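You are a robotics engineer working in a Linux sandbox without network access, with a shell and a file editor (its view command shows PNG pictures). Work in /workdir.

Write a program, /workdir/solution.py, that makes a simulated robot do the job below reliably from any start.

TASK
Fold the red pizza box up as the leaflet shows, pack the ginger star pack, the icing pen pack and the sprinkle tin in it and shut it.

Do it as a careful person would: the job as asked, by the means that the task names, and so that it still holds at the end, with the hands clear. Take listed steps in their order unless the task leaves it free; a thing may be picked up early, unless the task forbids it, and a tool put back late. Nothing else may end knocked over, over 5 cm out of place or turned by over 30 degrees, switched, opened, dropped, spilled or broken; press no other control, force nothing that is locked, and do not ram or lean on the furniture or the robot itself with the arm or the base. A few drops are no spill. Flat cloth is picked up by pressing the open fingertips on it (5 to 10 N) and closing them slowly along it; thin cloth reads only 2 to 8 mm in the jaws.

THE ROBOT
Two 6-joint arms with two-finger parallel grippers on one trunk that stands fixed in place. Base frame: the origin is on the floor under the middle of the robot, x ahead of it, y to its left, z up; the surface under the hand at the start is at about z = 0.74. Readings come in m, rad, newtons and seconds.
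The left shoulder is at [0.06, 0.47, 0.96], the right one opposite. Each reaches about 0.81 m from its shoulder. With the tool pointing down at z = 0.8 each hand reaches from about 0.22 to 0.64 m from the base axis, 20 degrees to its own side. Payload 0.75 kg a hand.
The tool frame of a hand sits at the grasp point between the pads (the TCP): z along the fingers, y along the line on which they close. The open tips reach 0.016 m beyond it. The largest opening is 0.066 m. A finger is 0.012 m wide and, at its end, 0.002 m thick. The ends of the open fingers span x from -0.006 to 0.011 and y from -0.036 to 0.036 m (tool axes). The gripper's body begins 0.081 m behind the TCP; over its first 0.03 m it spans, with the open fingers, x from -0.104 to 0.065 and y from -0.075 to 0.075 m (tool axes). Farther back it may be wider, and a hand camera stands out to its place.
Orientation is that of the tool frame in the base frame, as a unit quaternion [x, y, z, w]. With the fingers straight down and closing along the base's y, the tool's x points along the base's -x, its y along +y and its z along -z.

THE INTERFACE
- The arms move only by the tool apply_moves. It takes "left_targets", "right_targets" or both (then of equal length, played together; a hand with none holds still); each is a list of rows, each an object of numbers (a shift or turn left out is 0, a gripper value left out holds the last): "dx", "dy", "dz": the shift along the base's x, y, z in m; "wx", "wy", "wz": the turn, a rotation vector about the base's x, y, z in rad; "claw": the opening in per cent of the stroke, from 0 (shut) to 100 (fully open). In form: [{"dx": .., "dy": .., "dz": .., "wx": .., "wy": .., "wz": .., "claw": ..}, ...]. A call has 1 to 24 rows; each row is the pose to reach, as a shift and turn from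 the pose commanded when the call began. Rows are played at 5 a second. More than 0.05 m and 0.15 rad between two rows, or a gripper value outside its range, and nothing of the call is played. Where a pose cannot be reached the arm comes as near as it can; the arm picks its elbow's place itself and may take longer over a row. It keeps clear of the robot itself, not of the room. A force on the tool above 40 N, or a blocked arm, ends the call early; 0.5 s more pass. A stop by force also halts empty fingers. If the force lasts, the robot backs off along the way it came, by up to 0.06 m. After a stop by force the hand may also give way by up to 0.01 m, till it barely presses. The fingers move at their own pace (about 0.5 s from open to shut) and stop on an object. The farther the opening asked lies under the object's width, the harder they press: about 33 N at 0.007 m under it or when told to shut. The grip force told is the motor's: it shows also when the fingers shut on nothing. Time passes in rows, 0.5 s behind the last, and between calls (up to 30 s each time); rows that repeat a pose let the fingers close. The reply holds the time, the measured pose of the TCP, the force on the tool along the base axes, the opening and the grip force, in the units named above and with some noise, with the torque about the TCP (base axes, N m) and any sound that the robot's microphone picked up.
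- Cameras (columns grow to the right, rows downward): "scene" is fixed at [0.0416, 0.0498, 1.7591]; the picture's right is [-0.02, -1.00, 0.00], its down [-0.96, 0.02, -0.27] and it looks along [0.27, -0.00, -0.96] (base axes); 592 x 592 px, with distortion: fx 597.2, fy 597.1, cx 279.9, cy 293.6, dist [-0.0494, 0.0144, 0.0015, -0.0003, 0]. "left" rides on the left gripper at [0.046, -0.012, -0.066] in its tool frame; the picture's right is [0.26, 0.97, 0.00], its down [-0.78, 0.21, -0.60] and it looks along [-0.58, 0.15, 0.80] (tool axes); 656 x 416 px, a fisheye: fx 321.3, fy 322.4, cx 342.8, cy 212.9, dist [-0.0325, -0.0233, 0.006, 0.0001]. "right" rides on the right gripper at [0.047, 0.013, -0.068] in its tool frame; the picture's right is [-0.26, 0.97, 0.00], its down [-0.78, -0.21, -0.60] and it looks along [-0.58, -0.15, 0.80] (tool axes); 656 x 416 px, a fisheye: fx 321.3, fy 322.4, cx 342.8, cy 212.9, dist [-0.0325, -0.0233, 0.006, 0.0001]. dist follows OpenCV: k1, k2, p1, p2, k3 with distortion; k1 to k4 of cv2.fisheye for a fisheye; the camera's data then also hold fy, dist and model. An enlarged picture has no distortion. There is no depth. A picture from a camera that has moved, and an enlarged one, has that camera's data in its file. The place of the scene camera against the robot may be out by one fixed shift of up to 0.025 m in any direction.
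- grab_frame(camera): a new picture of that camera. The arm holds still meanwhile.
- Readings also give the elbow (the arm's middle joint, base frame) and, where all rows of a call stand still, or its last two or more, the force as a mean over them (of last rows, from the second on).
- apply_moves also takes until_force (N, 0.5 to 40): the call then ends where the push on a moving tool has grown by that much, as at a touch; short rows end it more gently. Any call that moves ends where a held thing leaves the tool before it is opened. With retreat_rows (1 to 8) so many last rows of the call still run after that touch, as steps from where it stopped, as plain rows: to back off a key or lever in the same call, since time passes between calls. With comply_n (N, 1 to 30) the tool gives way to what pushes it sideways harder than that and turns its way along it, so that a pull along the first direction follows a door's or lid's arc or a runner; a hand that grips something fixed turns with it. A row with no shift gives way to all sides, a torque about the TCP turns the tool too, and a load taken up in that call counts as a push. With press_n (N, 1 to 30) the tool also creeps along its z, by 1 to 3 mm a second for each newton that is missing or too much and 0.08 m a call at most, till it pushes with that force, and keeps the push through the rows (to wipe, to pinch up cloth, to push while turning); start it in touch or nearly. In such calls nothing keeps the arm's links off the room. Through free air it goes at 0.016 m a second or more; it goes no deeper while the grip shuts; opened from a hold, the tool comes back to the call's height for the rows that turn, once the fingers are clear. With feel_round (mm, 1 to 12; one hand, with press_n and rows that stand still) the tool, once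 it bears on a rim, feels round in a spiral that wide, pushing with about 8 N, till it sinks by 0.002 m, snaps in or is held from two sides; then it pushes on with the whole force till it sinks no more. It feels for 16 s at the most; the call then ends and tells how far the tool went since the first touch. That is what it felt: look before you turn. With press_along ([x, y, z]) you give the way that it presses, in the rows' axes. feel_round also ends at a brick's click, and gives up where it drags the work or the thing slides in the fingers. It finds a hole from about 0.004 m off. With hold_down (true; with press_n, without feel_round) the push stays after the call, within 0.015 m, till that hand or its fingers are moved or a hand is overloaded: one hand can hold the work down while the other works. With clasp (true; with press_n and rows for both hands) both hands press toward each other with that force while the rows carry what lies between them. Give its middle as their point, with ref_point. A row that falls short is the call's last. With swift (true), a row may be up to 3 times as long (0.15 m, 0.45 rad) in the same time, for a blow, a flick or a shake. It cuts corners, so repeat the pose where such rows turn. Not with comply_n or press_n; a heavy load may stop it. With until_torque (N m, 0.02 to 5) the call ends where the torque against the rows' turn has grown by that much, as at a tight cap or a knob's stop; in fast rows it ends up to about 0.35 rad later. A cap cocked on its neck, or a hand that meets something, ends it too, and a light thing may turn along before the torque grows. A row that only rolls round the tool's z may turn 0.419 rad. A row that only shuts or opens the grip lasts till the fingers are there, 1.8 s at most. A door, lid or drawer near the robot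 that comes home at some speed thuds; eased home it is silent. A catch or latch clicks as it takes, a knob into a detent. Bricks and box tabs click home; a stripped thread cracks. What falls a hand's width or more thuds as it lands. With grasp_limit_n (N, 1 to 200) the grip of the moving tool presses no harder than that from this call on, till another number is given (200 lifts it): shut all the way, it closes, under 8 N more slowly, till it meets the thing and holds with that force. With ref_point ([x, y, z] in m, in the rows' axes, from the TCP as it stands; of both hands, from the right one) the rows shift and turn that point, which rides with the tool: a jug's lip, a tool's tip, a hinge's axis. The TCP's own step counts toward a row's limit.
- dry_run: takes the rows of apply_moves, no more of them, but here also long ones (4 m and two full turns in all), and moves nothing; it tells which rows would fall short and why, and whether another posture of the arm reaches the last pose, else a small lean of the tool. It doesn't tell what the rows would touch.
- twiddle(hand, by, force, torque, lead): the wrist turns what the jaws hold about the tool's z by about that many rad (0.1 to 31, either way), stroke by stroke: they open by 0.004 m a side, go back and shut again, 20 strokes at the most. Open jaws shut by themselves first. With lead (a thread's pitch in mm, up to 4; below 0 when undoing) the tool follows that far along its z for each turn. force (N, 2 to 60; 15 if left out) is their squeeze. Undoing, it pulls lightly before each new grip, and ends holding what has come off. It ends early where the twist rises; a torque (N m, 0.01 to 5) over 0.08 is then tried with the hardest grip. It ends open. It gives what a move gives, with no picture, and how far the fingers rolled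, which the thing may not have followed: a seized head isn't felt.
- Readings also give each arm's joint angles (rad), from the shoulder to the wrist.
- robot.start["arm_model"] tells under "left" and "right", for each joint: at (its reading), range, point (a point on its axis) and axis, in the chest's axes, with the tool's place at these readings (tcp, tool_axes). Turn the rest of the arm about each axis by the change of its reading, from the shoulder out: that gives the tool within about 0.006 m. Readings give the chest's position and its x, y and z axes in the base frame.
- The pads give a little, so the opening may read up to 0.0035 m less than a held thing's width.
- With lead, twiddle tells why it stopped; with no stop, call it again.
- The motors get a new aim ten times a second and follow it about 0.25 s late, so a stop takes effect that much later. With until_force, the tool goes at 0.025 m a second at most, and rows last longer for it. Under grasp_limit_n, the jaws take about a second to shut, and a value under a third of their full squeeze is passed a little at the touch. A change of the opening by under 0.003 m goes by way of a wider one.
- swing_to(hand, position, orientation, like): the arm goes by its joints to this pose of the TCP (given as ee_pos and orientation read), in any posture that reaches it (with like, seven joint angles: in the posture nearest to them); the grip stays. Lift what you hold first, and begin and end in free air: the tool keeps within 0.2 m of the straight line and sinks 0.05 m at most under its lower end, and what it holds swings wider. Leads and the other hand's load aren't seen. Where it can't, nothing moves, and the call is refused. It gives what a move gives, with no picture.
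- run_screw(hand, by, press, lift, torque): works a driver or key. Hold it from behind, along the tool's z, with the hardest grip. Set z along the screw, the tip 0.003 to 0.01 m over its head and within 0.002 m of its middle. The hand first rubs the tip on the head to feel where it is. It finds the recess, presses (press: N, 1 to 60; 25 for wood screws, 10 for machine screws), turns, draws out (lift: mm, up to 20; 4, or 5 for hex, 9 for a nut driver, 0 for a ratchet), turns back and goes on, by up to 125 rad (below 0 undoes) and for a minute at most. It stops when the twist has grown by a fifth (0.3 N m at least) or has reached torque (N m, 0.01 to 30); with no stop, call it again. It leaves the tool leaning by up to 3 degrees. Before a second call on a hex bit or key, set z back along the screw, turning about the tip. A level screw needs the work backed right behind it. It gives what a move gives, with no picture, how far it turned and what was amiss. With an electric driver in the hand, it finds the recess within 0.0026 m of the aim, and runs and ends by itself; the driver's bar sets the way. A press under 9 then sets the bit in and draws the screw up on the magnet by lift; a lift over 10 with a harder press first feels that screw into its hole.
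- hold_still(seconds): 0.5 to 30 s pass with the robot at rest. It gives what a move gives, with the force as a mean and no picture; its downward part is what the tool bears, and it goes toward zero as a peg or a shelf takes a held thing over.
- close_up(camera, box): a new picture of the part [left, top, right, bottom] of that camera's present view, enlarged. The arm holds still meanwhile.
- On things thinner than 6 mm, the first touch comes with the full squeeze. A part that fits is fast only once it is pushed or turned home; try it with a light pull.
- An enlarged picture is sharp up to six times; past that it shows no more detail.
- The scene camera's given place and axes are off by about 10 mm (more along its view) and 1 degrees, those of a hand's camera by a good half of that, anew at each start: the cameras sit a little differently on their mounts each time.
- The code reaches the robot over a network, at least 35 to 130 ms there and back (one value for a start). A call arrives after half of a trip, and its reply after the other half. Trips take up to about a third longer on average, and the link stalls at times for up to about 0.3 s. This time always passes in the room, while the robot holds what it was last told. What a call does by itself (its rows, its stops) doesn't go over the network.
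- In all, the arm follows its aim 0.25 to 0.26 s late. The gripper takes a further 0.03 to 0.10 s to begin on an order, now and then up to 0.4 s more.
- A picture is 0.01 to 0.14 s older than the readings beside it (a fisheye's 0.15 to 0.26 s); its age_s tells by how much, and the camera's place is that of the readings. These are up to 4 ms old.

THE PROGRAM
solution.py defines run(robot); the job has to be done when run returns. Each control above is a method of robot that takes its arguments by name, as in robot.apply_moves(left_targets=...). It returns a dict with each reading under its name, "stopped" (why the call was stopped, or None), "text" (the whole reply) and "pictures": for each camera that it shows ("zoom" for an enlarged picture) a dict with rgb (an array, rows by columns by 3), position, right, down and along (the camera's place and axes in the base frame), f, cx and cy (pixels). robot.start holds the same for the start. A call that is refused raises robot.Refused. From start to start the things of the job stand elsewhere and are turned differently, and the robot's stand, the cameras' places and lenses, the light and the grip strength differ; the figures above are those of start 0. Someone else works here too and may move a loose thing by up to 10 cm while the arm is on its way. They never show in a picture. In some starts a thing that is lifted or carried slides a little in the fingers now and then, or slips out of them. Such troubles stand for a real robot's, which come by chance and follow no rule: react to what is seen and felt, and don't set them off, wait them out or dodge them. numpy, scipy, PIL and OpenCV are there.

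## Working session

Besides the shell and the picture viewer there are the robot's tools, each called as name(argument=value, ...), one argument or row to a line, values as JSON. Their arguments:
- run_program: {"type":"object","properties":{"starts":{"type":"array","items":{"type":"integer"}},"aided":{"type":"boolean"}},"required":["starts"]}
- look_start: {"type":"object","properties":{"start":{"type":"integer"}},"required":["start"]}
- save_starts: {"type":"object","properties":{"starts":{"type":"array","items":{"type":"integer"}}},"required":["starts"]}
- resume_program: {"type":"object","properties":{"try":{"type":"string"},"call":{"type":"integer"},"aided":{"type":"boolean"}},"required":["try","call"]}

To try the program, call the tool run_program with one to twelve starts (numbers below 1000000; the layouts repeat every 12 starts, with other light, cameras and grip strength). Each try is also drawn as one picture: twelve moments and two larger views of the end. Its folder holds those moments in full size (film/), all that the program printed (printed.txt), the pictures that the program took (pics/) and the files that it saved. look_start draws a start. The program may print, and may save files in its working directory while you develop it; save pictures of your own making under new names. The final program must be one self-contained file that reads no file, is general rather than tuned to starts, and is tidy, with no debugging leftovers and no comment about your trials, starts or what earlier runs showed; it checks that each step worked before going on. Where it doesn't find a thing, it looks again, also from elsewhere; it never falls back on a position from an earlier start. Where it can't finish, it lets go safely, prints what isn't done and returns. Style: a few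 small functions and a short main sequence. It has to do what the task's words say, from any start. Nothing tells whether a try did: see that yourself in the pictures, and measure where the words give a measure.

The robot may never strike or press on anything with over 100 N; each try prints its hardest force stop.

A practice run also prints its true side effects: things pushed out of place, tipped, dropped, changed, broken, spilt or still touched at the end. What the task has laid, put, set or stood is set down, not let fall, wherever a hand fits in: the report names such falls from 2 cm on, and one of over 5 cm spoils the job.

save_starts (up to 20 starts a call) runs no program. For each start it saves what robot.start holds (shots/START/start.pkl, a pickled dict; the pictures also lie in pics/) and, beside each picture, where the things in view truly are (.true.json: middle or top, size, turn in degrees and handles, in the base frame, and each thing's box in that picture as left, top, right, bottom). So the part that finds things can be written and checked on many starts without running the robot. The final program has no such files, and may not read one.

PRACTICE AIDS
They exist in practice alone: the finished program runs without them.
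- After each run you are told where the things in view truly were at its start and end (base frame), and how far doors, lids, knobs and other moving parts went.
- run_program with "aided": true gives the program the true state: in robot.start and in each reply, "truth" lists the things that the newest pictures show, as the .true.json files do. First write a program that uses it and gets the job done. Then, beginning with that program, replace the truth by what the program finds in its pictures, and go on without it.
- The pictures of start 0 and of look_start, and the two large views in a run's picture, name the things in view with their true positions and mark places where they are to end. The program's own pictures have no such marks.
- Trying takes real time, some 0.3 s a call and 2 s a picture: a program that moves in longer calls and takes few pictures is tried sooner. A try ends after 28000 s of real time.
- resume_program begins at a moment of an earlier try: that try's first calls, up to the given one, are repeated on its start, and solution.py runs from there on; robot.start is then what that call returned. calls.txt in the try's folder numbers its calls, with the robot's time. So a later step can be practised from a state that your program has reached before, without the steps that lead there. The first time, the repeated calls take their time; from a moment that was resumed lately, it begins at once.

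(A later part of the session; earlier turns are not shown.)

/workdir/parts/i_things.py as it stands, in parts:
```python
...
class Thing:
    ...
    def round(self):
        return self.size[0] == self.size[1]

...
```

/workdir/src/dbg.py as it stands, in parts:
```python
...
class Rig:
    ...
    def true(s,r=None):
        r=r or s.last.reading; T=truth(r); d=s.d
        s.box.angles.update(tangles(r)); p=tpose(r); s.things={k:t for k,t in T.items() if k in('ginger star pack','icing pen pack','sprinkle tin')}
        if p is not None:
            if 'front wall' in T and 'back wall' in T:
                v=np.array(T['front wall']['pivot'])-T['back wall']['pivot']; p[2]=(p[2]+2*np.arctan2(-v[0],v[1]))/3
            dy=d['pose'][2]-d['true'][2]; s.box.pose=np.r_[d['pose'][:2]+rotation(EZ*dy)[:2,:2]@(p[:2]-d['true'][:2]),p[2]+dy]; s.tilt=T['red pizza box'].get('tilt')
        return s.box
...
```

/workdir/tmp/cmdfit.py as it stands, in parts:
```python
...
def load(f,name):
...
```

```bash
cd /workdir && cat src/dbg.py src/y10.py tmp/watch.py tmp/load.py tmp/dry.py; cat last.sh
```

```text
import pickle,time
np.set_printoptions(precision=4,suppress=True,linewidth=200)
LOG=open('log.txt','w')
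def log(*a): print(*a,file=LOG,flush=True)
SHORT={'left side':('side',1),'right side':('side',-1),'left front ear':('ear',1,1),'right front ear':('ear',-1,1),'left back ear':('ear',1,-1),'right back ear':('ear',-1,-1),'front wall':'front','wall top':'top','inner wall':'inner','back wall':'back','lid':'lid','lid flap':'flap','left lid wing':('wing',1),'right lid wing':('wing',-1)}
def nm(k): return k if isinstance(k,str) else k[0]+''.join('+-'[v<0] for v in k[1:])
def truth(r): return {t['name'].replace('red pizza box ',''):t for t in r.get('truth',[])}
def tangles(r): return {SHORT[n]:t['now'] for n,t in truth(r).items() if n in SHORT}
def tpose(r):
    T=truth(r); b=T.get('red pizza box')
    if not b: return None
    for n,a in(('front wall',0),('back wall',0),('left side',1),('right side',1)):
        if n in T and 'axis' in T[n]: pass
    yaw=np.radians(b['yaw']+180); yaw=(yaw+np.pi)%(2*np.pi)-np.pi
    return vec(*b['centre'][:2],yaw)
def fmt(ang,m=.7): return ' '.join(f'{nm(k)}={v:.0f}' for k,v in ang.items() if abs(v)>=m)
def draw(view,box,reach=3):
    e=Edges(view,box,reach); im=view.rgb.copy(); fr=box.frames()
    for n,p in PANELS.items():
        for q in view.project(p.rim@fr[n][0].T+fr[n][1]): cv2.circle(im,tuple(int(round(a)) for a in np.clip(q,-9,999)),0,(0,0,255),-1)
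    for q in e.found: cv2.circle(im,tuple(int(round(a)) for a in q),1,(0,255,0),-1)
    return im[...,::-1]
def dump(name,arm,views,**k):
    pickle.dump(dict(views=[dict(rgb=v.rgb,q=v.q) for v in views],error=arm.error,mask=arm.mask,**k),open(name,'wb'))
import os
def which(robot):
    for d in os.listdir('/workdir/shots'):
        st=pickle.load(open(f'/workdir/shots/{d}/start.pkl','rb'))
        if np.allclose(st['right_ee_pos'],robot.start['right_ee_pos'],atol=.003) and abs(st['pictures']['right']['f']-robot.start['pictures']['right']['f'])<.01: return d
    return 'x'
class Rig:
    """Calibrated arms plus the true box state mapped into their frame."""
    def __init__(s,robot):
        global G; G=s
        s.robot=robot; s.name=which(robot); f=f'/workdir/tmp/rig2_{s.name}.pkl'; s.arms=s.right,s.left=Arm(robot,'right'),Arm(robot,'left'); s.last=s.right; s.shots=[]
        if os.path.exists(f) and s.name!='x': d=pickle.load(open(f,'rb'))
        else:
            s.left.park(); box,views=survey(s.right); calibrate(s.right,box,views,.006); dump('cal.pkl',s.right,views,pose=box.pose); s.right.park()
            _,views=survey(s.left)
            try: calibrate(s.left,box,views,1e-5)
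            except Failed as e: log(e)
            dump('call.pkl',s.left,views,pose=box.pose); s.left.park()
            d=dict(error=[a.error for a in s.arms],mask=[a.mask for a in s.arms],pose=box.pose,true=tpose(robot.start)); pickle.dump(d,open('rig.pkl','wb'))
            log('cal',s.name,box.pose,d['true'],'t=%.0f'%s.left.reading['time_s']); [log((a.error*1e3).round(0)) for a in s.arms]
        for a,e,m in zip(s.arms,d['error'],d['mask']): a.error,a.mask=e,m; a.aim=a.now()
        s.d=d; s.box=Box(d['pose'].copy()); s.true(robot.start); s.show()
    def show(s):
        # make the truth list every panel: a picture of the scene camera
        s.true(s.robot.grab_frame(camera='scene'))
    def true(s,r=None):
        r=r or s.last.reading; T=truth(r); d=s.d
        s.box.angles.update(tangles(r)); p=tpose(r); s.things={k:t for k,t in T.items() if k in('ginger star pack','icing pen pack','sprinkle tin')}
        if p is not None:
            if 'front wall' in T and 'back wall' in T:
                v=np.array(T['front wall']['pivot'])-T['back wall']['pivot']; p[2]=(p[2]+2*np.arctan2(-v[0],v[1]))/3
            dy=d['pose'][2]-d['true'][2]; s.box.pose=np.r_[d['pose'][:2]+rotation(EZ*dy)[:2,:2]@(p[:2]-d['true'][:2]),p[2]+dy]; s.tilt=T['red pizza box'].get('tilt')
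        return s.box
    def local(s,P): return ((P-s.box.at(0,0))@rotation(EZ*s.box.pose[2])*1e3).round(1)
    said={}
    def brief(g,tag,keep=(),tips=True):
        arm=g.last; g.true(); n=arm.now(); k=arm.aim.finger or 1; i,o=g.local(n.tip(k)),g.local(n.tip(-k)); r=arm.reading
        log(tag,'| %.0f %.0f %.1f'%(*g.box.pose[:2]*1e3,np.degrees(g.box.pose[2])),g.tilt or '',fmt({k:v for k,v in g.box.angles.items() if abs(v-g.said.get(k,0))>1.5 or k in keep},0),
            ('| %s %.0f %.0f %.0f / %.0f %.0f e%s G%.0f F%s'%(arm.name[0],*i,*o[1:],((n.point-arm.aim.tip())@rotation(EZ*g.box.pose[2])*1e3).round().astype(int),arm.grip(),np.round(r[arm.name+'_ft_force']).astype(int)))*tips)
        g.said={k:(v if abs(v-g.said.get(k,0))>1.5 or k in keep else g.said.get(k,0)) for k,v in g.box.angles.items()}
    def shot(g,arm,tag=''):
        v=arm.look(); g.true(); g.shots.append(dict(jpg=cv2.imencode('.png',v.rgb)[1],q=v.q,arm=arm.name,pose=g.box.pose.copy(),angles=dict(g.box.angles),tag=tag,things=g.things,other=[a.now() for a in g.arms if a is not arm][0].__dict__))
    def save(g): pickle.dump(dict(shots=g.shots,d=g.d,name=g.name),open('shots.pkl','wb'))
VERB=True; SHOTS=False
def NOTE(tag,flap=None):
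    if flap:
        box=Box(G.box.pose,dict(G.box.angles)); G.true(); p=PANELS[flap.name]; sp,sh=G.box.frames()[p.parent]
        b=(sh+sp@p.pivot-flap.arm.now().tip(flap.finger))@flap.out
        print(' %s%s b%.0f w%.0f G%.0f,'%(tag[0] if isinstance(tag,str) else tag[1],'/'.join('%.0f'%G.box.angles.get(n,0) for n in (['top','inner'] if flap.name=='inner' else [flap.name])),b*1e3,flap.arm.gap()*1e3,flap.arm.grip()),end='',file=LOG)
    elif isinstance(tag,tuple): print(' [%s]'%' '.join(map(str,tag)),end='',file=LOG)
    else: G.brief('  '+str(tag))
def LOOK(arm,box): G.true(); box.pose=G.box.pose.copy(); box.angles.update(G.box.angles)
def MAKE_WAY(arm): [a.park() for a in G.arms if a is not arm]
def copy(g): g.true(); return Box(g.box.pose.copy(),dict(g.box.angles))
_move=Arm.move
T0=time.time(); log('began',time.strftime('%H:%M:%S'))
def _m(self,*aims,**k):
    ok=_move(self,*aims,**k)
    if 'G' in globals(): G.last=self
    if not ok: log('  STOP',self.name,(self.reading['stopped'] or '')[:110],[str(self.reading[k])[:90] for k in self.reading if 'reach' in k])
    t=self.reading['text']
    for w in('click','thud','crack'):
        if w in t: log('  SOUND',t[max(t.find(w)-40,0):t.find(w)+40].replace('\n',' '),[k for k in self.reading if w in str(self.reading[k]) and k not in('text','truth','pictures')])
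    return ok
Arm.move=_m
def stamp(g): return 't=%.0f/%.0f'%(g.last.reading['time_s'],time.time()-T0)
def inspect(g,arm,target,tag,distance=.23):
    now=arm.read_joints(); opts=[glance(arm,target,h,(l,0),distance) for h in range(0,360,30) for l in(0,.35)]
    opts=[a for a in opts if arm.comfort(a)>.5]
    if not opts: return log('no view',tag)
    arm.travel(min(opts,key=lambda a:np.abs(arm.joints(a)-now).sum()),TABLE+.085,.02); g.shot(arm,tag)
def middle(box,name):
    name='inner' if name=='roll' else name; spin,shift=box.frames()[name]; return shift+spin@PANELS[name].corners.mean(0)
def tfold(g,name,rest,tries=9,target=None,dwell=0):
    for k in range(tries):
        f=Flap(g.arms,copy(g),name)
        if f.angle>rest: break
        MAKE_WAY(f.arm)
        if f.angle<30: f.pinch()
        else: f.bend(target or overfold(rest+6),dwell)
        g.brief(' => %s %s %s%+d c=%.1f'%(nm(name),stamp(g),f.arm.name[0],f.finger,f.comfort),keep=[name],tips=False)
        if SHOTS: inspect(g,f.arm,middle(g.box,name),nm(name))
        station(g,.035)
def station(g,tol=.02):
    box=copy(g); up=max(box.angles.get(('side',s),0) for s in(1,-1))>70; d=box.pose-g.goal
    if np.linalg.norm(d[:2])>tol or up and abs(d[2])>.12:
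        carry_box(g.arms,box,g.goal) if up else drag_box(g.arms,box,g.goal[:2]); g.brief('carried' if up else 'dragged',tips=False)
def holds(b): return {1:[b.at(0,y,3) for y in(60,115,170)],-1:[b.at(0,y,3) for y in(-60,-110,-200)]}
def ears(g,e,target):
    for s in(1,-1):
        n=('ear',s,e)
        for k in range(3):
            station(g); b=copy(g)
            if b.angles.get(n,0)>80: break
            stroke(g.arms,b,ear_strokes([g.right if e<0 else g.left],b,n,target),holds(b)); g.brief('ear '+stamp(g),keep=[n],tips=False)
            if SHOTS: inspect(g,g.right if e<0 else g.left,middle(g.box,n),nm(n))
def sides(g,target):
    for s in(1,-1):
        n=('side',s)
        for k in range(3):
            station(g); b=copy(g)
            if b.angles[n]>84.5: break
            stroke(g.arms,b,side_strokes([g.right],b,s,target+3*k),holds(b)); g.brief('side '+stamp(g),keep=[n],tips=False)
import traceback
def attempt(f,*a):
    try: f(*a)
    except Exception: log(traceback.format_exc()[-500:])
def HOME(arm,chain,home):
    def done(): G.true(); return G.box.angles['inner']+G.box.angles['top']>176
    mid=replace(home,point=home.tip(),finger=0)
    def lean(a): return replace(mid,tool=turn(np.cross(EZ,chain.out),a)@mid.tool)
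    V={'up6':replace(mid,push=EZ*6),'up12':replace(mid,push=EZ*12),'zero':mid,'lean+':lean(12),'lean-':lean(-12),'zero2':mid,'down':replace(mid,push=-EZ*15),'zero3':mid}
    for k,a in V.items():
        if done(): return
        arm.move(a); NOTE(k)
def run(robot):
    global LID_DWELL
    g=Rig(robot); g.left.park(); g.goal=vec(.39,-.15,0); station(g); station(g); v=g.name
    LID_DWELL={'9':0,'10':20}.get(v,10)
    for s in (-1,1):
        tfold(g,('side',s),81.5,7,152,9); g.goal=vec(.41,-.15,0); station(g)
    g.goal=vec(.405,-.12,0); attempt(sides,g,150)
    g.goal=vec(.395,-.04,0); station(g); g.right.park(); g.show()
    attempt(ears,g,-1,164)
    attempt(ears,g,1,164); station(g,.015)
    attempt(fold_front,g.arms,copy(g)); g.right.park(); inspect(g,g.left,g.box.at(0,70,30),'front'); g.left.park(); g.show(); g.brief('front '+stamp(g),keep=PANELS,tips=False); g.save()
    if g.box.angles['inner']<75: return
    for n in(('wing',1),('wing',-1)): attempt(tfold,g,n,83,8,155,8)
    attempt(tfold,g,'flap',52 if v=='9' else 72,8)
    station(g,.01); g.right.park(); g.show(); attempt(shut_lid,g.arms,copy(g)); g.right.park(); inspect(g,g.left,g.box.at(0,50,50),'end'); g.brief('end '+stamp(g),keep=PANELS,tips=False); g.save()
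exec(open('/workdir/tmp/load.py').read())
d=pickle.load(open('tmp/rig2_10.pkl','rb')); m=Mock(10); arms=[Arm(m,'right'),Arm(m,'left')]
def aimat(arm,box,eye,tgt,head):
    gaze=unit(box.at(*tgt)-box.at(*eye)); A=axes(gaze,box.way(np.cos(np.radians(head)),np.sin(np.radians(head))))
    tool=A@axes(vec(-.4,0,.92),EY).T
    return Aim(box.at(*eye)+tool@(TIP-arm.mount[0]),tool)
for arm,mask in zip(arms,d['mask']):
    arm.mask=mask; res=[]
    boxes=[Box(vec(.40,y,0)) for y in(-.15,-.04,.04)]
    def pts(b): return np.vstack([PANELS[n].rim[::2]@sp.T+sh for n,(sp,sh) in b.frames().items() if n not in('floor','lid','top')])
    up={('side',1):88,('side',-1):88,**{('ear',s,e):88 for s in(1,-1) for e in(1,-1)},('wing',1):80,('wing',-1):80,'flap':70}
    P=[pts(boxes[1]),pts(boxes[1].bent(up))]
    for ex in(-160,-110,-60,0):
      for ey in(130,170,210,250):
        for ez in(280,320):
          for ty in(-60,0,60):
           for tx in(-40,0,40):
            for head in range(0,360,30):
                y0=-40 if arm.side<0 else 0
                a=aimat(arm,boxes[1],(ex,y0+ey*arm.side,ez),(tx,y0+ty*arm.side),head)
                loc=(a.hull()-boxes[1].at(0,0))[:,1]*arm.side
                if loc.min()<(.09 if arm.side<0 else .05): continue
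                q=arm.joints(a)
                if q is None: continue
                v=View.__new__(View); pic=m.start['pictures'][arm.name]; v.arm=arm; v.q=q; v.focal,v.centre=vec(pic['f'],pic['fy']),vec(pic['cx'],pic['cy']); v.lens=np.r_[np.asarray(pic['dist'],float)[3::-1],1]
                eye=v.camera()[0]; s=[v.sees(v.project(p)) for p in P]
                sc=np.mean([np.mean(k*(.35/np.linalg.norm(p-eye,axis=1))**.7) for k,p in zip(s,P)])
                res.append((sc,[k.mean().round(2) for k in s],(ex,y0+ey*arm.side,ez),(tx,y0+ty*arm.side),head))
    res.sort(key=lambda r:-r[0]); n=0
    for r in res:
        c=[arm.comfort(aimat(arm,b,*r[2:])) for b in boxes]
        if min(c)>.5:
            print(arm.name,round(r[0],2),*r[1:],np.round(c,1),aimat(arm,boxes[1],*r[2:]).tool[:,2].round(2)); n+=1
            if n>7: break
import pickle,glob,sys
exec(''.join(open(f).read() for f in sorted(glob.glob('/workdir/parts/[a-y]_*.py')))+open('/workdir/src/dbg.py').read().replace("open('log.txt','w')","sys.stdout"))
class Mock:
    def __init__(s,n=10): s.start=pickle.load(open(f'/workdir/shots/{n}/start.pkl','rb'))
def restore(path,n=10,name='right'):
    d=pickle.load(open(path,'rb')); m=Mock(n); arm=Arm(m,name); arm.error=d['error']; arm.mask=d['mask']
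    return arm,[View(dict(m.start['pictures'][name],rgb=v['rgb']),arm,v['q']) for v in d['views']],d
# offline smoke test: python3 tmp/dry.py  (ideal arm; fake box folds by script)
import pickle,numpy as np,os,sys
os.chdir('/workdir/tmp')
src=open('/workdir/solution.py').read(); exec(src)
class Fake:
    def __init__(s,n):
        s.start=pickle.load(open(f'/workdir/shots/{n}/start.pkl','rb')); s.r=dict(s.start,stopped=None,text='',truth=[]); s.start['truth']=[]; s.n=0
    def apply_moves(s,left_targets=None,right_targets=None,**k):
        s.n+=1
        for nm_,rows in(('left',left_targets),('right',right_targets)):
            if not rows: continue
            assert len(rows)<=24; prev=np.zeros(6)
            for r in rows:
                v=np.array([r[k] for k in('dx','dy','dz','wx','wy','wz')]); assert np.linalg.norm((v-prev)[:3])<.05,(v,prev); assert np.linalg.norm(rotvec(rotation(v[3:])@rotation(prev[3:]).T))<.15; prev=v
            a=G.left if nm_=='left' else G.right; tcp,tool=forward(a.q)[:2]
            s.r=dict(s.r); s.r[nm_+'_ee_pos']=tcp+a.shoulder; s.r[nm_+'_orientation']=Rotation.from_matrix(tool).as_quat(); s.r[nm_+'_grip_width']=r['claw']*.00066; s.r['time_s']+=len(rows)*.2+.5
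        return s.r
    def grab_frame(s,camera): return dict(pictures=s.start['pictures'],truth=[])
    def hold_still(s,seconds): return s.r
Fake.Refused=type("Refused",(Exception,),{})
def fake_init(s,robot):
    global G; G=s; s.robot=robot; s.name='x'; s.arms=s.right,s.left=Arm(robot,'right'),Arm(robot,'left'); s.last=s.right; s.shots=[]; s.d={}; s.tilt=0; s.box=Box(vec(.42,0,.05),{'front':0,'inner':0,'top':0}); s.things={}
Rig.__init__=fake_init; Rig.true=lambda s,r=None:s.box
def after(name,fx,cls=None):
    f=getattr(cls,name) if cls else globals()[name]
    def w(*a,**k): r=f(*a,**k); fx(*a); return r
    setattr(cls,name,w) if cls else globals().__setitem__(name,w)
def bump(f,*a): n=f.name; G.box.angles[n]=min(G.box.angles.get(n,0)+(20 if not a else 45),84)
after('pinch',bump,Flap); after('bend',bump,Flap)
after('drag_box',lambda a,b,g:G.box.pose.__setitem__(slice(0,2),g)); after('carry_box',lambda a,b,g,*r:G.box.pose.__setitem__(slice(0,3),g))
after('ears',lambda g,e,t:G.box.angles.update({('ear',s,e):85 for s in(1,-1)})); after('sides',lambda g,t:G.box.angles.update({('side',s):88 for s in(1,-1)})); after('fold_front',lambda *a:G.box.angles.update(front=90,top=90,inner=90))
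LOOK=lambda arm,box:box.angles.update(back=14)
rb=Fake(9); G0=None; run(rb); print(rb.n,'calls',rb.r['time_s'])
#!/bin/bash
# newest run folder
ls -dt /workdir/runs/*/ | head -${1:-1}
```

```bash
cd /workdir && cat runs/046_start10/log.txt | cut -c1-230 | sed -n 1,200p
```

```text
began 01:18:36
dragged | 391 -155 5.9   
 c0 b4 w60 G4, c0 b4 w58 G6, c0 b3 w55 G10, l48 b3 w53 G6, => side- t=38/29 r+1 c=1.0 | 405 -151 7.4  side-=20 
 c20 b9 w56 G4, l27 b8 w48 G0, => side- t=59/44 r+1 c=0.9 | 419 -150 7.9  side-=24 
 c24 b10 w56 G5, l73 b10 w49 G5, => side- t=77/56 r+1 c=0.8 | 438 -147 8.7  side-=35 
dragged | 386 -153 11.0   
 147134 b19 w13 G2, => side- t=105/76 r+1 c=1.0 | 394 -151 11.5  side-=67 
 166142 b40 w24 G4, d143 b39 w24 G3, => side- t=135/99 r+1 c=1.0 | 404 -149 9.9  side-=85 ear-+=-6 ear--=-5 
carried | 389 -150 0.1   
carried | 409 -150 -0.1   
 c0 b5 w60 G6, c0 b6 w58 G10, l7 b6 w50 G0, => side+ t=188/141 r+1 c=0.7 | 410 -148 -0.5  side+=7 
 c7 b8 w60 G6, l56 b8 w55 G5, => side+ t=209/158 r+1 c=0.8 | 411 -145 -1.3  side+=25 
 c25 b11 w57 G6, l26 b12 w45 G0, => side+ t=227/175 r+1 c=0.8 | 407 -143 -2.3  side+=22 
 c22 b10 w57 G4, l74 b11 w50 G4, => side+ t=245/189 r+1 c=0.9 | 406 -141 -3.3  side+=35 
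 148125 b17 w14 G0, => side+ t=265/203 r+1 c=0.9 | 399 -141 -3.5  side+=66 
 167143 b43 w25 G7, d146 b42 w24 G4, => side+ t=295/226 r+1 c=0.8 | 395 -141 -3.5  side+=86 ear++=-10 ear+-=-10 
carried | 407 -119 -0.5   
 [stroke right 1.2] [hold 0.8]  begun | 407 -119 -0.5  side-=106 | r -76 25 46 / 25 46 e[1 0 0] G18 F[-5 -5  0]
  insist 9 | 408 -119 -0.1  side-=149 ear-+=-28 ear--=-28 | r -45 22 28 / 22 28 e[ 1 -3  1] G19 F[-9 -8 14]
  swept | 408 -119 -0.1   | r -45 22 28 / 22 28 e[ 1 -3  1] G19 F[-9 -8 14]
side t=354/264 | 406 -116 0.1  side-=87 ear-+=-11 ear--=-11 
carried | 395 -39 -0.5   
 [stroke right 1.1] [hold 1.1]  begun | 395 -39 -0.5  side+=82 ear+-=109 | r 43 -77 24 / -77 24 e[ 2 -3  0] G0 F[-5 -6  2]
  swept | 395 -39 -0.5  side+=85 ear+-=166 | r 72 -46 24 / -46 24 e[ 3 -3  2] G1 F[-6 -6  2]
ear t=424/316 | 394 -36 -0.5  side+=83 ear+-=90 
 [stroke right 0.8] [hold 1.1]  begun | 395 -38 -0.5  side-=90 ear--=120 | r -39 -76 23 / -76 23 e[ 2 -1  0] G0 F[-4 -6  2]
  swept | 395 -38 -0.5  ear--=166 | r -68 -43 21 / -43 21 e[ 1 -1 -1] G0 F[-4 -6  2]
ear t=469/356 | 394 -37 -0.3  side-=82 ear--=88 
 [stroke left 0.7] [hold 1.2]  begun | 394 -36 -0.3  ear++=113 | l 43 71 24 / 71 24 e[-1  2 -1] G0 F[-6  5  3]
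  swept | 394 -36 -0.3  side+=88 ear++=167 | l 72 45 21 / 45 21 e[ 1  2 -1] G0 F[-7  8  2]
ear t=514/400 | 394 -37 -0.3  side+=83 ear++=89 
 [stroke left 1.2] [hold 1.2]  begun | 394 -37 -0.3  side-=84 ear-+=109 | l -40 75 26 / 75 26 e[2 2 1] G0 F[-5  7  2]
  swept | 394 -37 -0.3  side-=90 ear-+=169 | l -71 42 22 / 42 22 e[-1 -2 -1] G3 F[-3  6  0]
ear t=556/438 | 393 -38 -0.3  side-=83 ear-+=92 
 [front 0.8]  tilted | 392 -39 -0.1 10 side-=80 | r -80 1 68 / 1 68 e[ 0  0 -2] G24 F[ 0  0 -5]
  under | 392 -39 -0.1 10  | l 2 183 7 / 136 53 e[0 0 0] G0 F[ 2 -2  2]
  propped | 393 -38 -0.1 1 side-=88 front=3 top=2 inner=2 | r -58 -0 83 / -0 83 e[-2 -1 -1] G0 F[ 1  1 -4]
 [hold 0.6]  front | 393 -38 -0.1  front=39 top=8 inner=7 | l 3 151 67 / 105 114 e[ 3  5 -3] G0 F[ 0  1 -5]
  front | 393 -38 -0.1  front=87 | l 4 83 94 / 36 140 e[4 5 1] G0 F[-5  6  2]
  front | 393 -38 -0.1  front=91 ear-+=101 top=47 inner=12 ear++=96 | l 1 56 75 / 9 122 e[ 1  2 -2] G0 F[-6  8  5]
  front | 393 -38 -0.1  ear-+=92 top=50 inner=11 | l -3 50 78 / 50 78 e[-3 -4  1] G19 F[ 2 -2  5]
  front | 393 -38 -0.1  top=52 | l -2 53 75 / 53 75 e[-2 -1 -2] G19 F[-7 10  4]
  front | 393 -38 -0.1  front=88 top=56 ear++=92 | l -4 47 78 / 106 66 e[-4 -6  0] G1 F[ 6 -7  1]
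  front | 393 -38 -0.1  inner=9 | l -4 50 76 / 94 36 e[-4 -4 -1] G1 F[ 1 -2  4]
  front | 393 -38 -0.1  front=90 top=54 ear++=95 | l -4 53 74 / 87 42 e[-4 -1 -3] G0 F[-3  3  0]
  front | 393 -38 -0.1  top=71 side+=86 inner=11 ear++=98 | l -4 50 62 / 87 40 e[-3  0 -5] G1 F[-4  4  6]
  front | 393 -38 -0.1  top=88 side+=90 inner=12 | l -3 49 50 / 89 39 e[-3  2 -6] G0 F[-5  6  6]
  front | 393 -38 -0.1  side-=90 top=97 inner=16 ear++=94 | l -2 49 42 / 87 40 e[-2  0 -4] G0 F[-6  9  6]
  front | 393 -38 -0.1  inner=26 | l -2 50 36 / 87 36 e[-1  0 -2] G2 F[-7 11  7]
  front | 393 -38 -0.1  inner=38 | l 1 52 28 / 87 28 e[ 1 -1  1] G4 F[0 0 7]
 [slip 3 3]  front | 394 -38 -0.1  inner=49 ear++=92 | l 1 88 26 / 59 26 e[0 0 0] G2 F[-1  0  2]
  front | 394 -38 -0.1  inner=60 | l 1 66 26 / 86 26 e[ 2 -2 11] G11 F[ 4 -2  9]
  front | 394 -38 -0.1  front=89 ear-+=90 inner=64 ear++=90 | l 1 68 26 / 87 25 e[ 2 -5 12] G21 F[ 4 -5  8]
  front | 394 -38 -0.1   | l 1 68 26 / 87 25 e[ 2 -5 12] G20 F[ 4 -3  7]
  up6 | 394 -38 -0.1   | l 1 87 25 / 68 26 e[ 2 -5 12] G20 F[ 0 -2  0]
  up12 | 394 -38 -0.3  top=96 | l 1 87 25 / 68 26 e[ 2 -5 12] G20 F[ 5 -9  0]
  zero | 394 -38 -0.3  inner=65 | l 1 87 25 / 68 26 e[ 2 -5 12] G20 F[ 3 -1  6]
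  lean+ | 394 -38 -0.3  top=84 inner=81 | l 1 87 23 / 70 27 e[ 2 -4 11] G24 F[ 2 -2  8]
  lean- | 394 -38 -0.3  front=91 ear-+=92 top=79 inner=86 ear++=92 | l 1 89 24 / 69 20 e[ 2 -4  8] G24 F[-7 12  6]
  zero2 | 394 -38 -0.3  ear-+=90 inner=102 ear++=90 | l 2 86 21 / 78 21 e[ 3 -1  7] G22 F[ 6 -5  4]
  opened | 394 -38 -0.3  inner=99 | l -0 92 19 / 72 20 e[ 1 -1  6] G0 F[ 1 -1  0]
front t=658/520 | 391 -39 -0.3  side-=89 front=90 ear-+=90 back=0 ear--=88 top=80 side+=89 inner=99 ear++=90 ear+-=90 lid=-0 wing-=0 wing+=0 flap=0 
  SOUND 0.0002], [-0.0003, 0.0002, 1.0]] heard: click, click ['heard']
 c0 b8 w53 G6, c0 b7 w52 G11, l10 b9 w41 G0, => wing+ t=685/544 r+1 c=0.6 | 395 -37 -1.3  wing+=10 
 c9 b6 w50 G3, c9 b5 w49 G9, l59 b9 w44 G8, => wing+ t=708/566 r+1 c=0.6 | 397 -34 -3.3  wing+=27 
 c27 b10 w47 G7, l29 b12 w37 G0, => wing+ t=729/582 r+1 c=0.6 | 393 -33 -4.3  wing+=22 
 c22 b8 w48 G4, c22 b8 w47 G7, l32 b9 w35 G0, => wing+ t=750/601 r+1 c=0.6 | 393 -30 -5.3  wing+=24 
 c24 b8 w46 G0, c24 b6 w44 G3, c24 b5 w43 G7,  STOP right stopped in row 24 (right hand): the force on the tool passed its limit at 40 N (the readings are from after th []
 l72 b6 w37 G0, => wing+ t=772/620 r+1 c=0.7 | 385 -27 -8.3  wing+=40 
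carried | 398 -40 -0.5   
 163143 b28 w16 G0, d145 b27 w14 G0, => wing+ t=815/656 r+1 c=0.6 | 394 -40 -1.3  wing+=83 
 c1 b8 w52 G5, c1 b7 w51 G11, l47 b7 w44 G6, => wing- t=849/684 r+1 c=0.8 | 408 -39 0.7  wing-=20 
 c20 b10 w52 G7, [slip 24 24] l36 b11 w41 G0, => wing- t=867/700 r+1 c=0.9 | 425 -34 3.7  wing-=34 
 159149 b26 w13 G0, d150 b27 w13 G0, => wing- t=896/722 r+1 c=0.9 | 431 -33 3.7  wing-=89 
carried | 398 -42 0.7   
 c1 b7 w52 G4, c1 b6 w51 G11, l49 b3 w45 G7, => flap t=939/756 r+1 c=0.9 | 404 -21 -1.3  flap=20 
 c20 b10 w50 G5, l28 b10 w40 G0, => flap t=958/773 r+1 c=0.9 | 407 -9 -1.3  flap=25 
 c25 b9 w48 G4, l29 b10 w38 G0, => flap t=976/791 r+1 c=0.9 | 408 3 -2.3  flap=22 
carried | 393 -36 -0.1   
 c22 b10 w50 G6, l79 b10 w41 G4, => flap t=1021/826 r+1 c=0.9 | 395 -25 -0.3  flap=39 
 162134 b30 w22 G0, => flap t=1038/840 r+1 c=0.9 | 395 -19 -0.3  flap=71 
 165145 b34 w20 G0, => flap t=1057/857 r+1 c=0.9 | 395 -15 -0.3  flap=79 
carried | 397 -37 0.3   
 [push 1.2] [hold 0.9] [lift 1.2]  lifted | 397 -36 -0.3 3 lid=20 | r 3 -232 173 / -234 174 e[ 1 -4  2] G24 F[-6 -7  0]
  released | 397 -35 -0.3 2 lid=4 | r 2 -276 137 / -306 140 e[0 1 0] G0 F[-1  1 -3]
  lid | 397 -35 -0.3 1 lid=7 | r 0 -281 48 / -235 95 e[0 0 0] G0 F[ 4  0 -4]
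  lid | 397 -34 -0.3 3 lid=18 | r 1 -237 133 / -191 179 e[ 1 -2 -1] G1 F[-1 -1 -5]
  lid | 397 -34 -0.3 5  | r 2 -163 185 / -117 231 e[ 2 -2 -1] G0 F[-4 -3  0]
  lid | 397 -34 -0.3 4  | r 1 -73 199 / -26 245 e[ 1  0 -1] G0 F[-5 -4 -1]
  lid | 398 -34 -0.3 4 lid=30 | r 1 -7 177 / 40 223 e[ 2 -1  1] G0 F[-6 -6  0]
  lid | 398 -34 -0.1  back=90 ear--=90 lid=54 wing+=87 | r -2 -53 81 / -53 81 e[-1  2 -1] G19 F[-1 -1  6]
  lid | 398 -34 -0.1  top=83 inner=97 | r -4 -53 81 / -88 43 e[-2  1 -2] G0 F[-2 -3 -2]
 [tuck 0.9]  tuck | 399 -30 0.7  lid=49 flap=86 | l -1 54 144 / 26 173 e[ 0 -1  3] G0 F[-4  3  2]
  tuck | 399 -31 -0.3  back=88 lid=56 flap=107 | l -2 50 130 / 22 158 e[0 1 3] G0 F[-5  6  4]
  tuck | 399 -31 0.1  lid=62 flap=110 | l -1 57 113 / 38 131 e[ 0 -1  4] G1 F[-1  0  4]
  tuck | 399 -31 -0.1  lid=68 flap=108 | l -1 63 96 / 44 115 e[1 0 3] G1 F[1 1 3]
  tuck | 399 -32 -0.1  lid=74 flap=106 | l -1 68 82 / 50 101 e[1 0 3] G1 F[0 0 3]
  tuck | 399 -32 -0.1  lid=82 flap=103 | l -0 72 61 / 54 79 e[2 0 3] G1 F[0 0 3]
  tuck | 399 -31 0.5  flap=95 | l -3 52 83 / 78 83 e[-2 -1  4] G0 F[-6  8  1]
  tuck | 399 -31 0.5  back=90 lid=90 flap=90 | l -3 55 56 / 80 57 e[-2  0  1] G0 F[ 1 -4 14]
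  clear | 399 -31 0.7   | r -2 -138 181 / -173 143 e[ 2  0 -2] G0 F[ 5  2 -2]
  dwelt | 399 -31 -0.3   | l -4 55 57 / 81 57 e[-2  0  1] G0 F[ 1 -2 12]
  up | 399 -31 0.7   | l -2 55 62 / 81 63 e[-1  0 -2] G0 F[-1  0 -3]
  up | 399 -31 0.7   | l -2 55 70 / 81 70 e[-1  0 -2] G0 F[ 0  0 -4]
  up | 399 -31 0.7   | l -2 55 79 / 81 80 e[ 0  0 -1] G0 F[ 1 -2 -3]
end t=1190/971 | 399 -31 0.7  side-=89 front=90 ear-+=90 back=90 ear--=90 top=83 side+=89 inner=96 ear++=90 ear+-=91 lid=90 wing-=89 wing+=88 flap=90 
```

```bash
cd /workdir && grep -n -A40 "\[front" runs/046_start9/log.txt | cut -c1-230; cat tmp/trk0.py; cat tmp/th0.py; cat tmp/lay.py | head -30; cat tmp/plan.py
```

```text
38: [front 0.9]  tilted | 387 -40 -0.1 10 side-=81 | r -79 -5 66 / -5 66 e[-1 -3 -4] G33 F[-1 -1 -4]
39-  under | 387 -40 -0.1 10  | l 3 178 6 / 132 53 e[ 0 -1 -1] G0 F[ 0 -2  2]
40-  propped | 390 -40 -0.3 2 side-=88 inner=2 top=2 front=3 | r -57 -5 81 / -5 81 e[ 0 -3 -3] G0 F[ 0 -1 -4]
41- [hold 0.6]  front | 390 -40 -0.3  inner=7 top=9 front=42 | l 1 146 68 / 100 115 e[ 1  2 -3] G0 F[-1  3 -5]
42-  front | 390 -40 -0.1  inner=5 top=6 front=90 | l 4 79 93 / 32 140 e[3 3 0] G0 F[-4  6  1]
43-  front | 390 -40 -0.1  inner=12 ear-+=100 top=50 ear++=97 | l 3 53 75 / 7 122 e[ 3  2 -2] G0 F[-4  8  4]
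44-  front | 390 -40 -0.1  inner=11 ear-+=90 top=53 | l -4 46 77 / 46 77 e[-4 -5  0] G26 F[ 0 -1  5]
45-  front | 390 -40 -0.1   | l -3 49 76 / 49 76 e[-3 -3 -1] G26 F[-5  8  1]
46-  front | 390 -40 -0.1  top=58 front=88 ear++=93 | l -5 44 78 / 102 66 e[-5 -8  1] G1 F[ 5 -7  1]
47-  front | 390 -40 -0.1   | l -6 47 76 / 91 35 e[-5 -4 -1] G1 F[ 1 -1  5]
48-  front | 390 -40 -0.1  inner=9 front=90 ear++=96 | l -5 52 72 / 86 40 e[-5  0 -5] G1 F[-2  5 -1]
49-  front | 390 -40 -0.1  inner=10 ear-+=95 top=72 side+=86 ear++=98 | l -2 51 61 / 87 39 e[-2  2 -6] G1 F[-4  6  5]
50-  front | 390 -40 -0.1  inner=14 top=84 side+=89 | l -2 48 52 / 87 41 e[-1  2 -4] G0 F[-4  7  6]
51-  front | 390 -40 -0.1  inner=21 top=92 side+=90 ear++=95 | l -1 49 42 / 87 41 e[-1  2 -4] G2 F[-4  9  5]
52-  front | 390 -40 -0.1  side-=90 inner=25 top=98 | l -0 51 36 / 87 36 e[ 0  2 -1] G2 F[-5  9  7]
53-  front | 390 -40 -0.1  inner=39 ear-+=93 ear++=93 | l 1 53 27 / 87 27 e[1 2 0] G5 F[-1  2  7]
54- [slip 3 3]  front | 391 -41 -0.6  inner=53 ear-+=90 top=96 ear++=90 | l 1 88 25 / 61 25 e[0 0 0] G1 F[-1  2  0]
55-  front | 391 -41 -0.6  inner=63 | l 2 67 24 / 88 24 e[3 1 9] G11 F[ 4 -1  9]
56-  front | 391 -41 -0.6  inner=76 top=88 front=89 | l 2 70 24 / 88 24 e[ 3 -3 10] G25 F[ 3 -3  7]
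57-  front | 391 -41 -0.6   | l 2 70 24 / 88 24 e[ 3 -3 10] G24 F[ 2 -3  6]
58-  up6 | 391 -41 -0.6  inner=79 top=86 | l 1 88 24 / 70 24 e[ 3 -3 10] G23 F[-1  0 -3]
59-  up12 | 391 -41 -0.8  inner=83 top=83 | l 1 88 25 / 71 25 e[ 3 -2 11] G20 F[ 2 -4 -4]
60-  zero | 392 -41 -0.8  inner=103 top=70 front=90 side+=88 | l 0 87 25 / 75 25 e[ 4 -1 11] G27 F[1 0 7]
61-  lean+ | 392 -41 -0.8  side-=88 inner=109 | l 1 87 23 / 75 25 e[ 4 -1 10] G33 F[ 4 -5  8]
62-  opened | 392 -41 -0.8   | l -1 92 20 / 72 24 e[2 0 8] G0 F[0 0 1]
63-front t=718/572 | 389 -42 -0.3  ear--=88 side-=88 back=0 inner=109 wing-=0 ear-+=90 lid=-0 top=70 front=90 ear+-=90 side+=88 wing+=0 ear++=90 flap=0 
64- c0 b7 w52 G9, l3 b7 w46 G0,  STOP right stopped in row 6 (right hand): the force on the tool passed its limit at 40 N (the readings are from after the []
65- => wing+ t=739/588 r+1 c=0.7 | 386 -41 -0.9  wing+=3 
66- c3 b7 w50 G6, c4 b5 w48 G9, l52 b7 w45 G0, => wing+ t=761/608 r+1 c=0.7 | 388 -39 -1.9  inner=107 wing+=23 
67- c23 b12 w50 G7, [slip 24 24] l79 b12 w41 G1, => wing+ t=783/628 r+1 c=0.8 | 381 -37 -3.9  wing+=39 
68- 163137 b26 w17 G0, d144 b26 w15 G0, => wing+ t=812/656 r+1 c=0.8 | 374 -37 -4.9  inner=63 side+=85 wing+=84 
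69-  STOP right  ["row 1 (row 1: the arm would meet the robot's body; short by 0.006 m and 0.0 rad)"]
70- => wing- t=832/669 r+1 c=-0.3 | 374 -37 -4.9  wing-=1 
71-  STOP right  ["row 1 (row 1: the arm would meet the robot's body; short by 0.005 m and 0.0 rad)"]
72- => wing- t=841/676 r+1 c=-0.3 | 374 -37 -4.9  wing-=1 
73-  STOP right  ["row 1 (row 1: the arm would meet the robot's body; short by 0.011 m and 0.017 rad)"]
74- => wing- t=851/683 r+1 c=-0.3 | 374 -37 -4.9  wing-=1 
75-  STOP right  ["row 2 (row 2: the arm would meet the robot's body; short by 0.006 m and 0.017 rad)"]
76- => wing- t=858/687 r+1 c=-0.3 | 374 -37 -4.9  wing-=1 
77-  STOP right  ["row 2 (row 2: the arm would meet the robot's body; short by 0.007 m and 0.017 rad)"]
78- => wing- t=864/691 r+1 c=-0.3 | 374 -37 -4.9  wing-=1 
exec(open('/workdir/tmp/load.py').read())
rng=np.random.default_rng(0)
for f in sorted(glob.glob('runs/041_*/shots.pkl'))[:2]:
    D=pickle.load(open(f,'rb')); m=Mock(D['name']); arms={n:Arm(m,n) for n in('right','left')}
    for a,e,k in zip(arms.values(),D['d']['error'],D['d']['mask']): a.error,a.mask=e,k
    prev=Box(D['d']['pose'],{})
    for s in D['shots']:
        v=View(dict(m.start['pictures'][s['arm']],rgb=cv2.imdecode(s['jpg'],1)),arms[s['arm']],s['q'])
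        ang={k:a for k,a in s['angles'].items() if abs(a)>2.5}; loose=[k for k in PANELS if nm(k)==s['tag']] if s['tag']!='front' else ['front','top','inner']
        b=Box(s['pose']+rng.normal(0,1,3)*vec(.012,.012,.04),{**{k:a+rng.normal()*2 for k,a in ang.items()},**{k:prev.angles.get(k,0) for k in loose}})
        t=time.time(); b1=search_box([v],b,loose); t1=time.time(); b2,q=fit_box([v],b1)
        print(s['tag'],s['arm'][0],((b1.pose-s['pose'])*vec(1e3,1e3,57)).round(0),((b2.pose-s['pose'])*vec(1e3,1e3,57)).round(1),[(round(s['angles'][k]),round(b1.angles[k]),round(b2.angles[k])) for k in loose],fmt({k:a-s['angles'][k] for k,a in b2.angles.items()},3),'q%.2f %.1f %.1f'%(q,t1-t,time.time()-t1))
        prev=Box(s['pose'],ang)
exec(open('/workdir/tmp/load.py').read())
import json
def true_things(n):
    T={}
    for f in glob.glob(f'shots/{n}/pics/*.true.json'):
        j=json.load(open(f))
        for t in (j['things'] if isinstance(j,dict) else j): T[t['name']]=t
    return T
for n in(5,9,10):
    arm,views,d=restore(f'runs/041_start{n}/call.pkl',n,'left'); T=true_things(n)
    for th in things():
        t=T[th.name]; out=[]; hs=[]
        for v in views:
            ok=th.spot(v); px=v.project(th.corners(vec(*t['centre'][:2],np.radians(t['yaw'])))); vis=v.sees(px).mean()
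            if ok: out.append('%.0f,%.0f,%.0f(%.1f)'%(*(th.pose[:2]-t['centre'][:2])*1e3,0 if th.round() else (np.degrees(th.pose[2])-t['yaw']+90)%180-90,min(f[1] for f in th.found)*1e3))
            elif vis>.9: out.append('MISS(%.1f)'%(min([f[1] for f in th.found],default=1)*1e3))
        print(n,th.name[:6],*out)
exec(open('src/base0.py').read()+open('src/kin.py').read()+open('src/vis0.py').read())
import pickle,json,glob
tiles=[]
for s in range(12):
    st=pickle.load(open(f'shots/{s}/start.pkl','rb')); T={}
    for f in glob.glob(f'shots/{s}/pics/*.true.json'):
        j=json.load(open(f)); j=j['things'] if isinstance(j,dict) and 'things' in j else j
        for t in j: T[t['name']]=t
    print(s,*[(n[:4],np.round(T[n]['centre'][:2],2).tolist(),T[n].get('yaw')) for n in('red pizza box','leaflet','ginger star pack','icing pen pack','sprinkle tin') if n in T],np.round(st['left_ee_pos'],2),np.round(st['right_ee_pos'],2))
    cam=Cam(st['pictures']['scene']); xs=np.arange(1.0,-.05,-.004); ys=np.arange(.6,-.85,-.004)
    P=np.stack(np.broadcast_arrays(xs[:,None],ys[None],.74),-1)
    im=sample(cam.rgb,cam.pix(P)).copy()
    for y in(.47,-.47): cv2.circle(im,(int((.6-y)/.004),int((1-.06)/.004)),int(.565/.004),(0,255,0),1)
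    cv2.line(im,(0,int((1-.177)/.004)),(400,int((1-.177)/.004)),(0,0,255),1)
    cv2.putText(im,str(s),(5,20),0,.7,(255,255,0),2); tiles.append(im)
cv2.imwrite('tmp/m.png',np.vstack([np.hstack(tiles[i:i+4]) for i in(0,4,8)])[...,::-1])
exec(open('/workdir/tmp/load.py').read())
m=Mock(10); arms=R,L=[Arm(m,'right'),Arm(m,'left')]
def NOTE(tag,f=None): global LAST; LAST=tag
import sys
def hold(arm,b,there):
    pts=holds(b)[arm.side]
    o,c=choose(((arm,[Aim(p,t,0)]) for p in pts for t in arm.stances(p,(0,15,30,45))),np.vstack([b.rims(),swept(there[::2])]))
    return 'h%.1f@%.0f'%(c,((o[1][0].point-b.at(0,0))@b.way(0,1000))) if o else 'hX'
for x,y,yaw in eval(sys.argv[1]):
    t=time.time(); b=Box(vec(x,y,np.radians(yaw))); out=[]
    def fl(b,n):
        try: f=Flap(arms,b,n); out.append('%s %s%.1f'%(nm(n),f.arm.name[0],f.comfort))
        except Failed: out.append(nm(n)+' X')
    def st(n,b,ss):
        o,c=choose(ss); out.append('%s %s%.1f %s'%(n,o[0].name[0],c,hold(L if o[0] is R else R,b,o[1])) if o else n+' X')
    for s in(1,-1): fl(b,('side',s))
    b=b.bent({('side',1):60,('side',-1):60})
    for s in(1,-1): st('P%+d'%s,b,side_strokes([R],b,s,160))
    b=b.bent({('side',1):88,('side',-1):88})
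    for e in(-1,1):
        for s in(1,-1): st('e%+d%+d'%(s,e),b,ear_strokes([R if e<0 else L],b,('ear',s,e),163))
    b=b.bent({('ear',s,e):88 for s in(1,-1) for e in(1,-1)})
    chains = [Chain(b, ["front", "top", "inner"], [52.9, 7.1, 49.7], finger) for finger in (1, -1)]
    o,c=choose((arm, sum(front_stages(c), [])[::3], c) for c in chains for arm in arms); out.append('front %s%.1f'%(o and o[0].name[0],c))
    b=b.bent({'front':90,'top':90,'inner':90})
    for n in(('wing',1),('wing',-1),'flap'): fl(b,n)
    b=b.bent({('wing',1):85,('wing',-1):85,'flap':80})
    o,c=choose((arms[0], lid_lift(b, finger)) for finger in (1, -1)); out.append('lift %.1f'%c)
    o,c=choose((arms[0], lid_push(c)[::2], c) for c in lid_chains(b.bent({'back':14}))); out.append('push %.1f'%c)
    o,c=choose(((arms[1], lid_tuck(b, finger)) for finger in (1, -1))); out.append('tuck %.1f'%c)
    print(x,y,yaw,' | '.join(out),'%.1fs'%(time.time()-t))
```

View /workdir/start0/pics/000_scene.png

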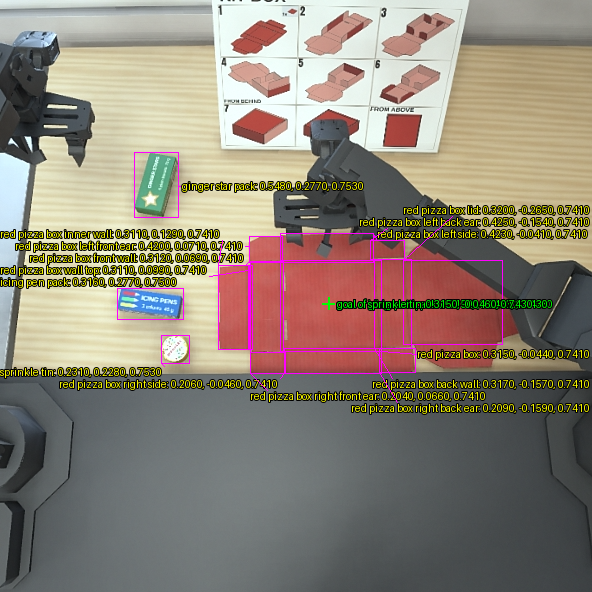

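```bash
cd /workdir
python3 - <<'EOF'
import pickle,json,glob,numpy as np
for s in range(12):
    T={}
    for f in glob.glob(f'shots/{s}/pics/*.true.json'):
        j=json.load(open(f)); j=j['things'] if isinstance(j,dict) and 'things' in j else j
        for t in j: T[t['name']]=t
    print(s,*[(n[:4],np.round(T[n]['centre'][:2],3).tolist(),T[n].get('yaw')) for n in('red pizza box','leaflet','ginger star pack','icing pen pack','sprinkle tin') if n in T])
print([k for k in T if 'pizza' not in k], T.get('leaflet'))
EOF
python3 tmp/lay.py >/dev/null
```

```text
0 ('red ', [0.315, -0.044], -179.0) ('ging', [0.548, 0.277], -11.0) ('icin', [0.316, 0.277], -98.0) ('spri', [0.231, 0.228], -39.0)
1 ('red ', [0.404, -0.022], -171.0) ('ging', [0.613, 0.357], 110.0) ('icin', [0.491, 0.359], -100.0) ('spri', [0.314, 0.254], 58.0)
2 ('red ', [0.4, -0.038], -159.0) ('ging', [0.544, 0.254], 81.0) ('icin', [0.452, 0.254], -88.0) ('spri', [0.369, 0.246], 172.0)
3 ('red ', [0.384, -0.041], -149.0) ('ging', [0.553, 0.266], -147.0) ('icin', [0.414, 0.316], -27.0) ('spri', [0.292, 0.272], 170.0)
4 ('red ', [0.502, -0.028], -179.0) ('ging', [0.563, 0.31], -33.0) ('icin', [0.384, 0.37], 95.0) ('spri', [0.35, 0.214], -160.0)
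5 ('red ', [0.438, -0.076], 159.0) ('ging', [0.558, 0.371], 36.0) ('icin', [0.328, 0.369], 20.0) ('spri', [0.514, 0.26], -82.0)
6 ('red ', [0.462, -0.006], 158.0) ('ging', [0.604, 0.327], 57.0) ('icin', [0.462, 0.302], 149.0) ('spri', [0.34, 0.28], 26.0)
7 ('red ', [0.446, -0.072], 169.0) ('ging', [0.693, 0.25], 75.0) ('icin', [0.541, 0.273], -53.0) ('spri', [0.38, 0.269], -17.0)
8 ('red ', [0.422, -0.311], 130.0) ('leaf', [0.534, -0.526], -137.0) ('ging', [0.634, -0.083], 172.0) ('icin', [0.435, -0.067], 125.0) ('spri', [0.508, -0.017], 161.0)
9 ('red ', [0.419, 0.004], -177.0) ('ging', [0.592, 0.305], -8.0) ('icin', [0.437, 0.298], -64.0) ('spri', [0.333, 0.263], -107.0)
10 ('red ', [0.398, -0.049], -174.0) ('ging', [0.539, 0.25], 175.0) ('icin', [0.408, 0.267], -91.0) ('spri', [0.32, 0.227], 15.0)
11 ('red ', [0.365, -0.057], -143.0) ('ging', [0.558, 0.252], -143.0) ('icin', [0.358, 0.274], -69.0) ('spri', [0.265, 0.28], -70.0)
['ginger star pack', 'icing pen pack', 'sprinkle tin'] None
```

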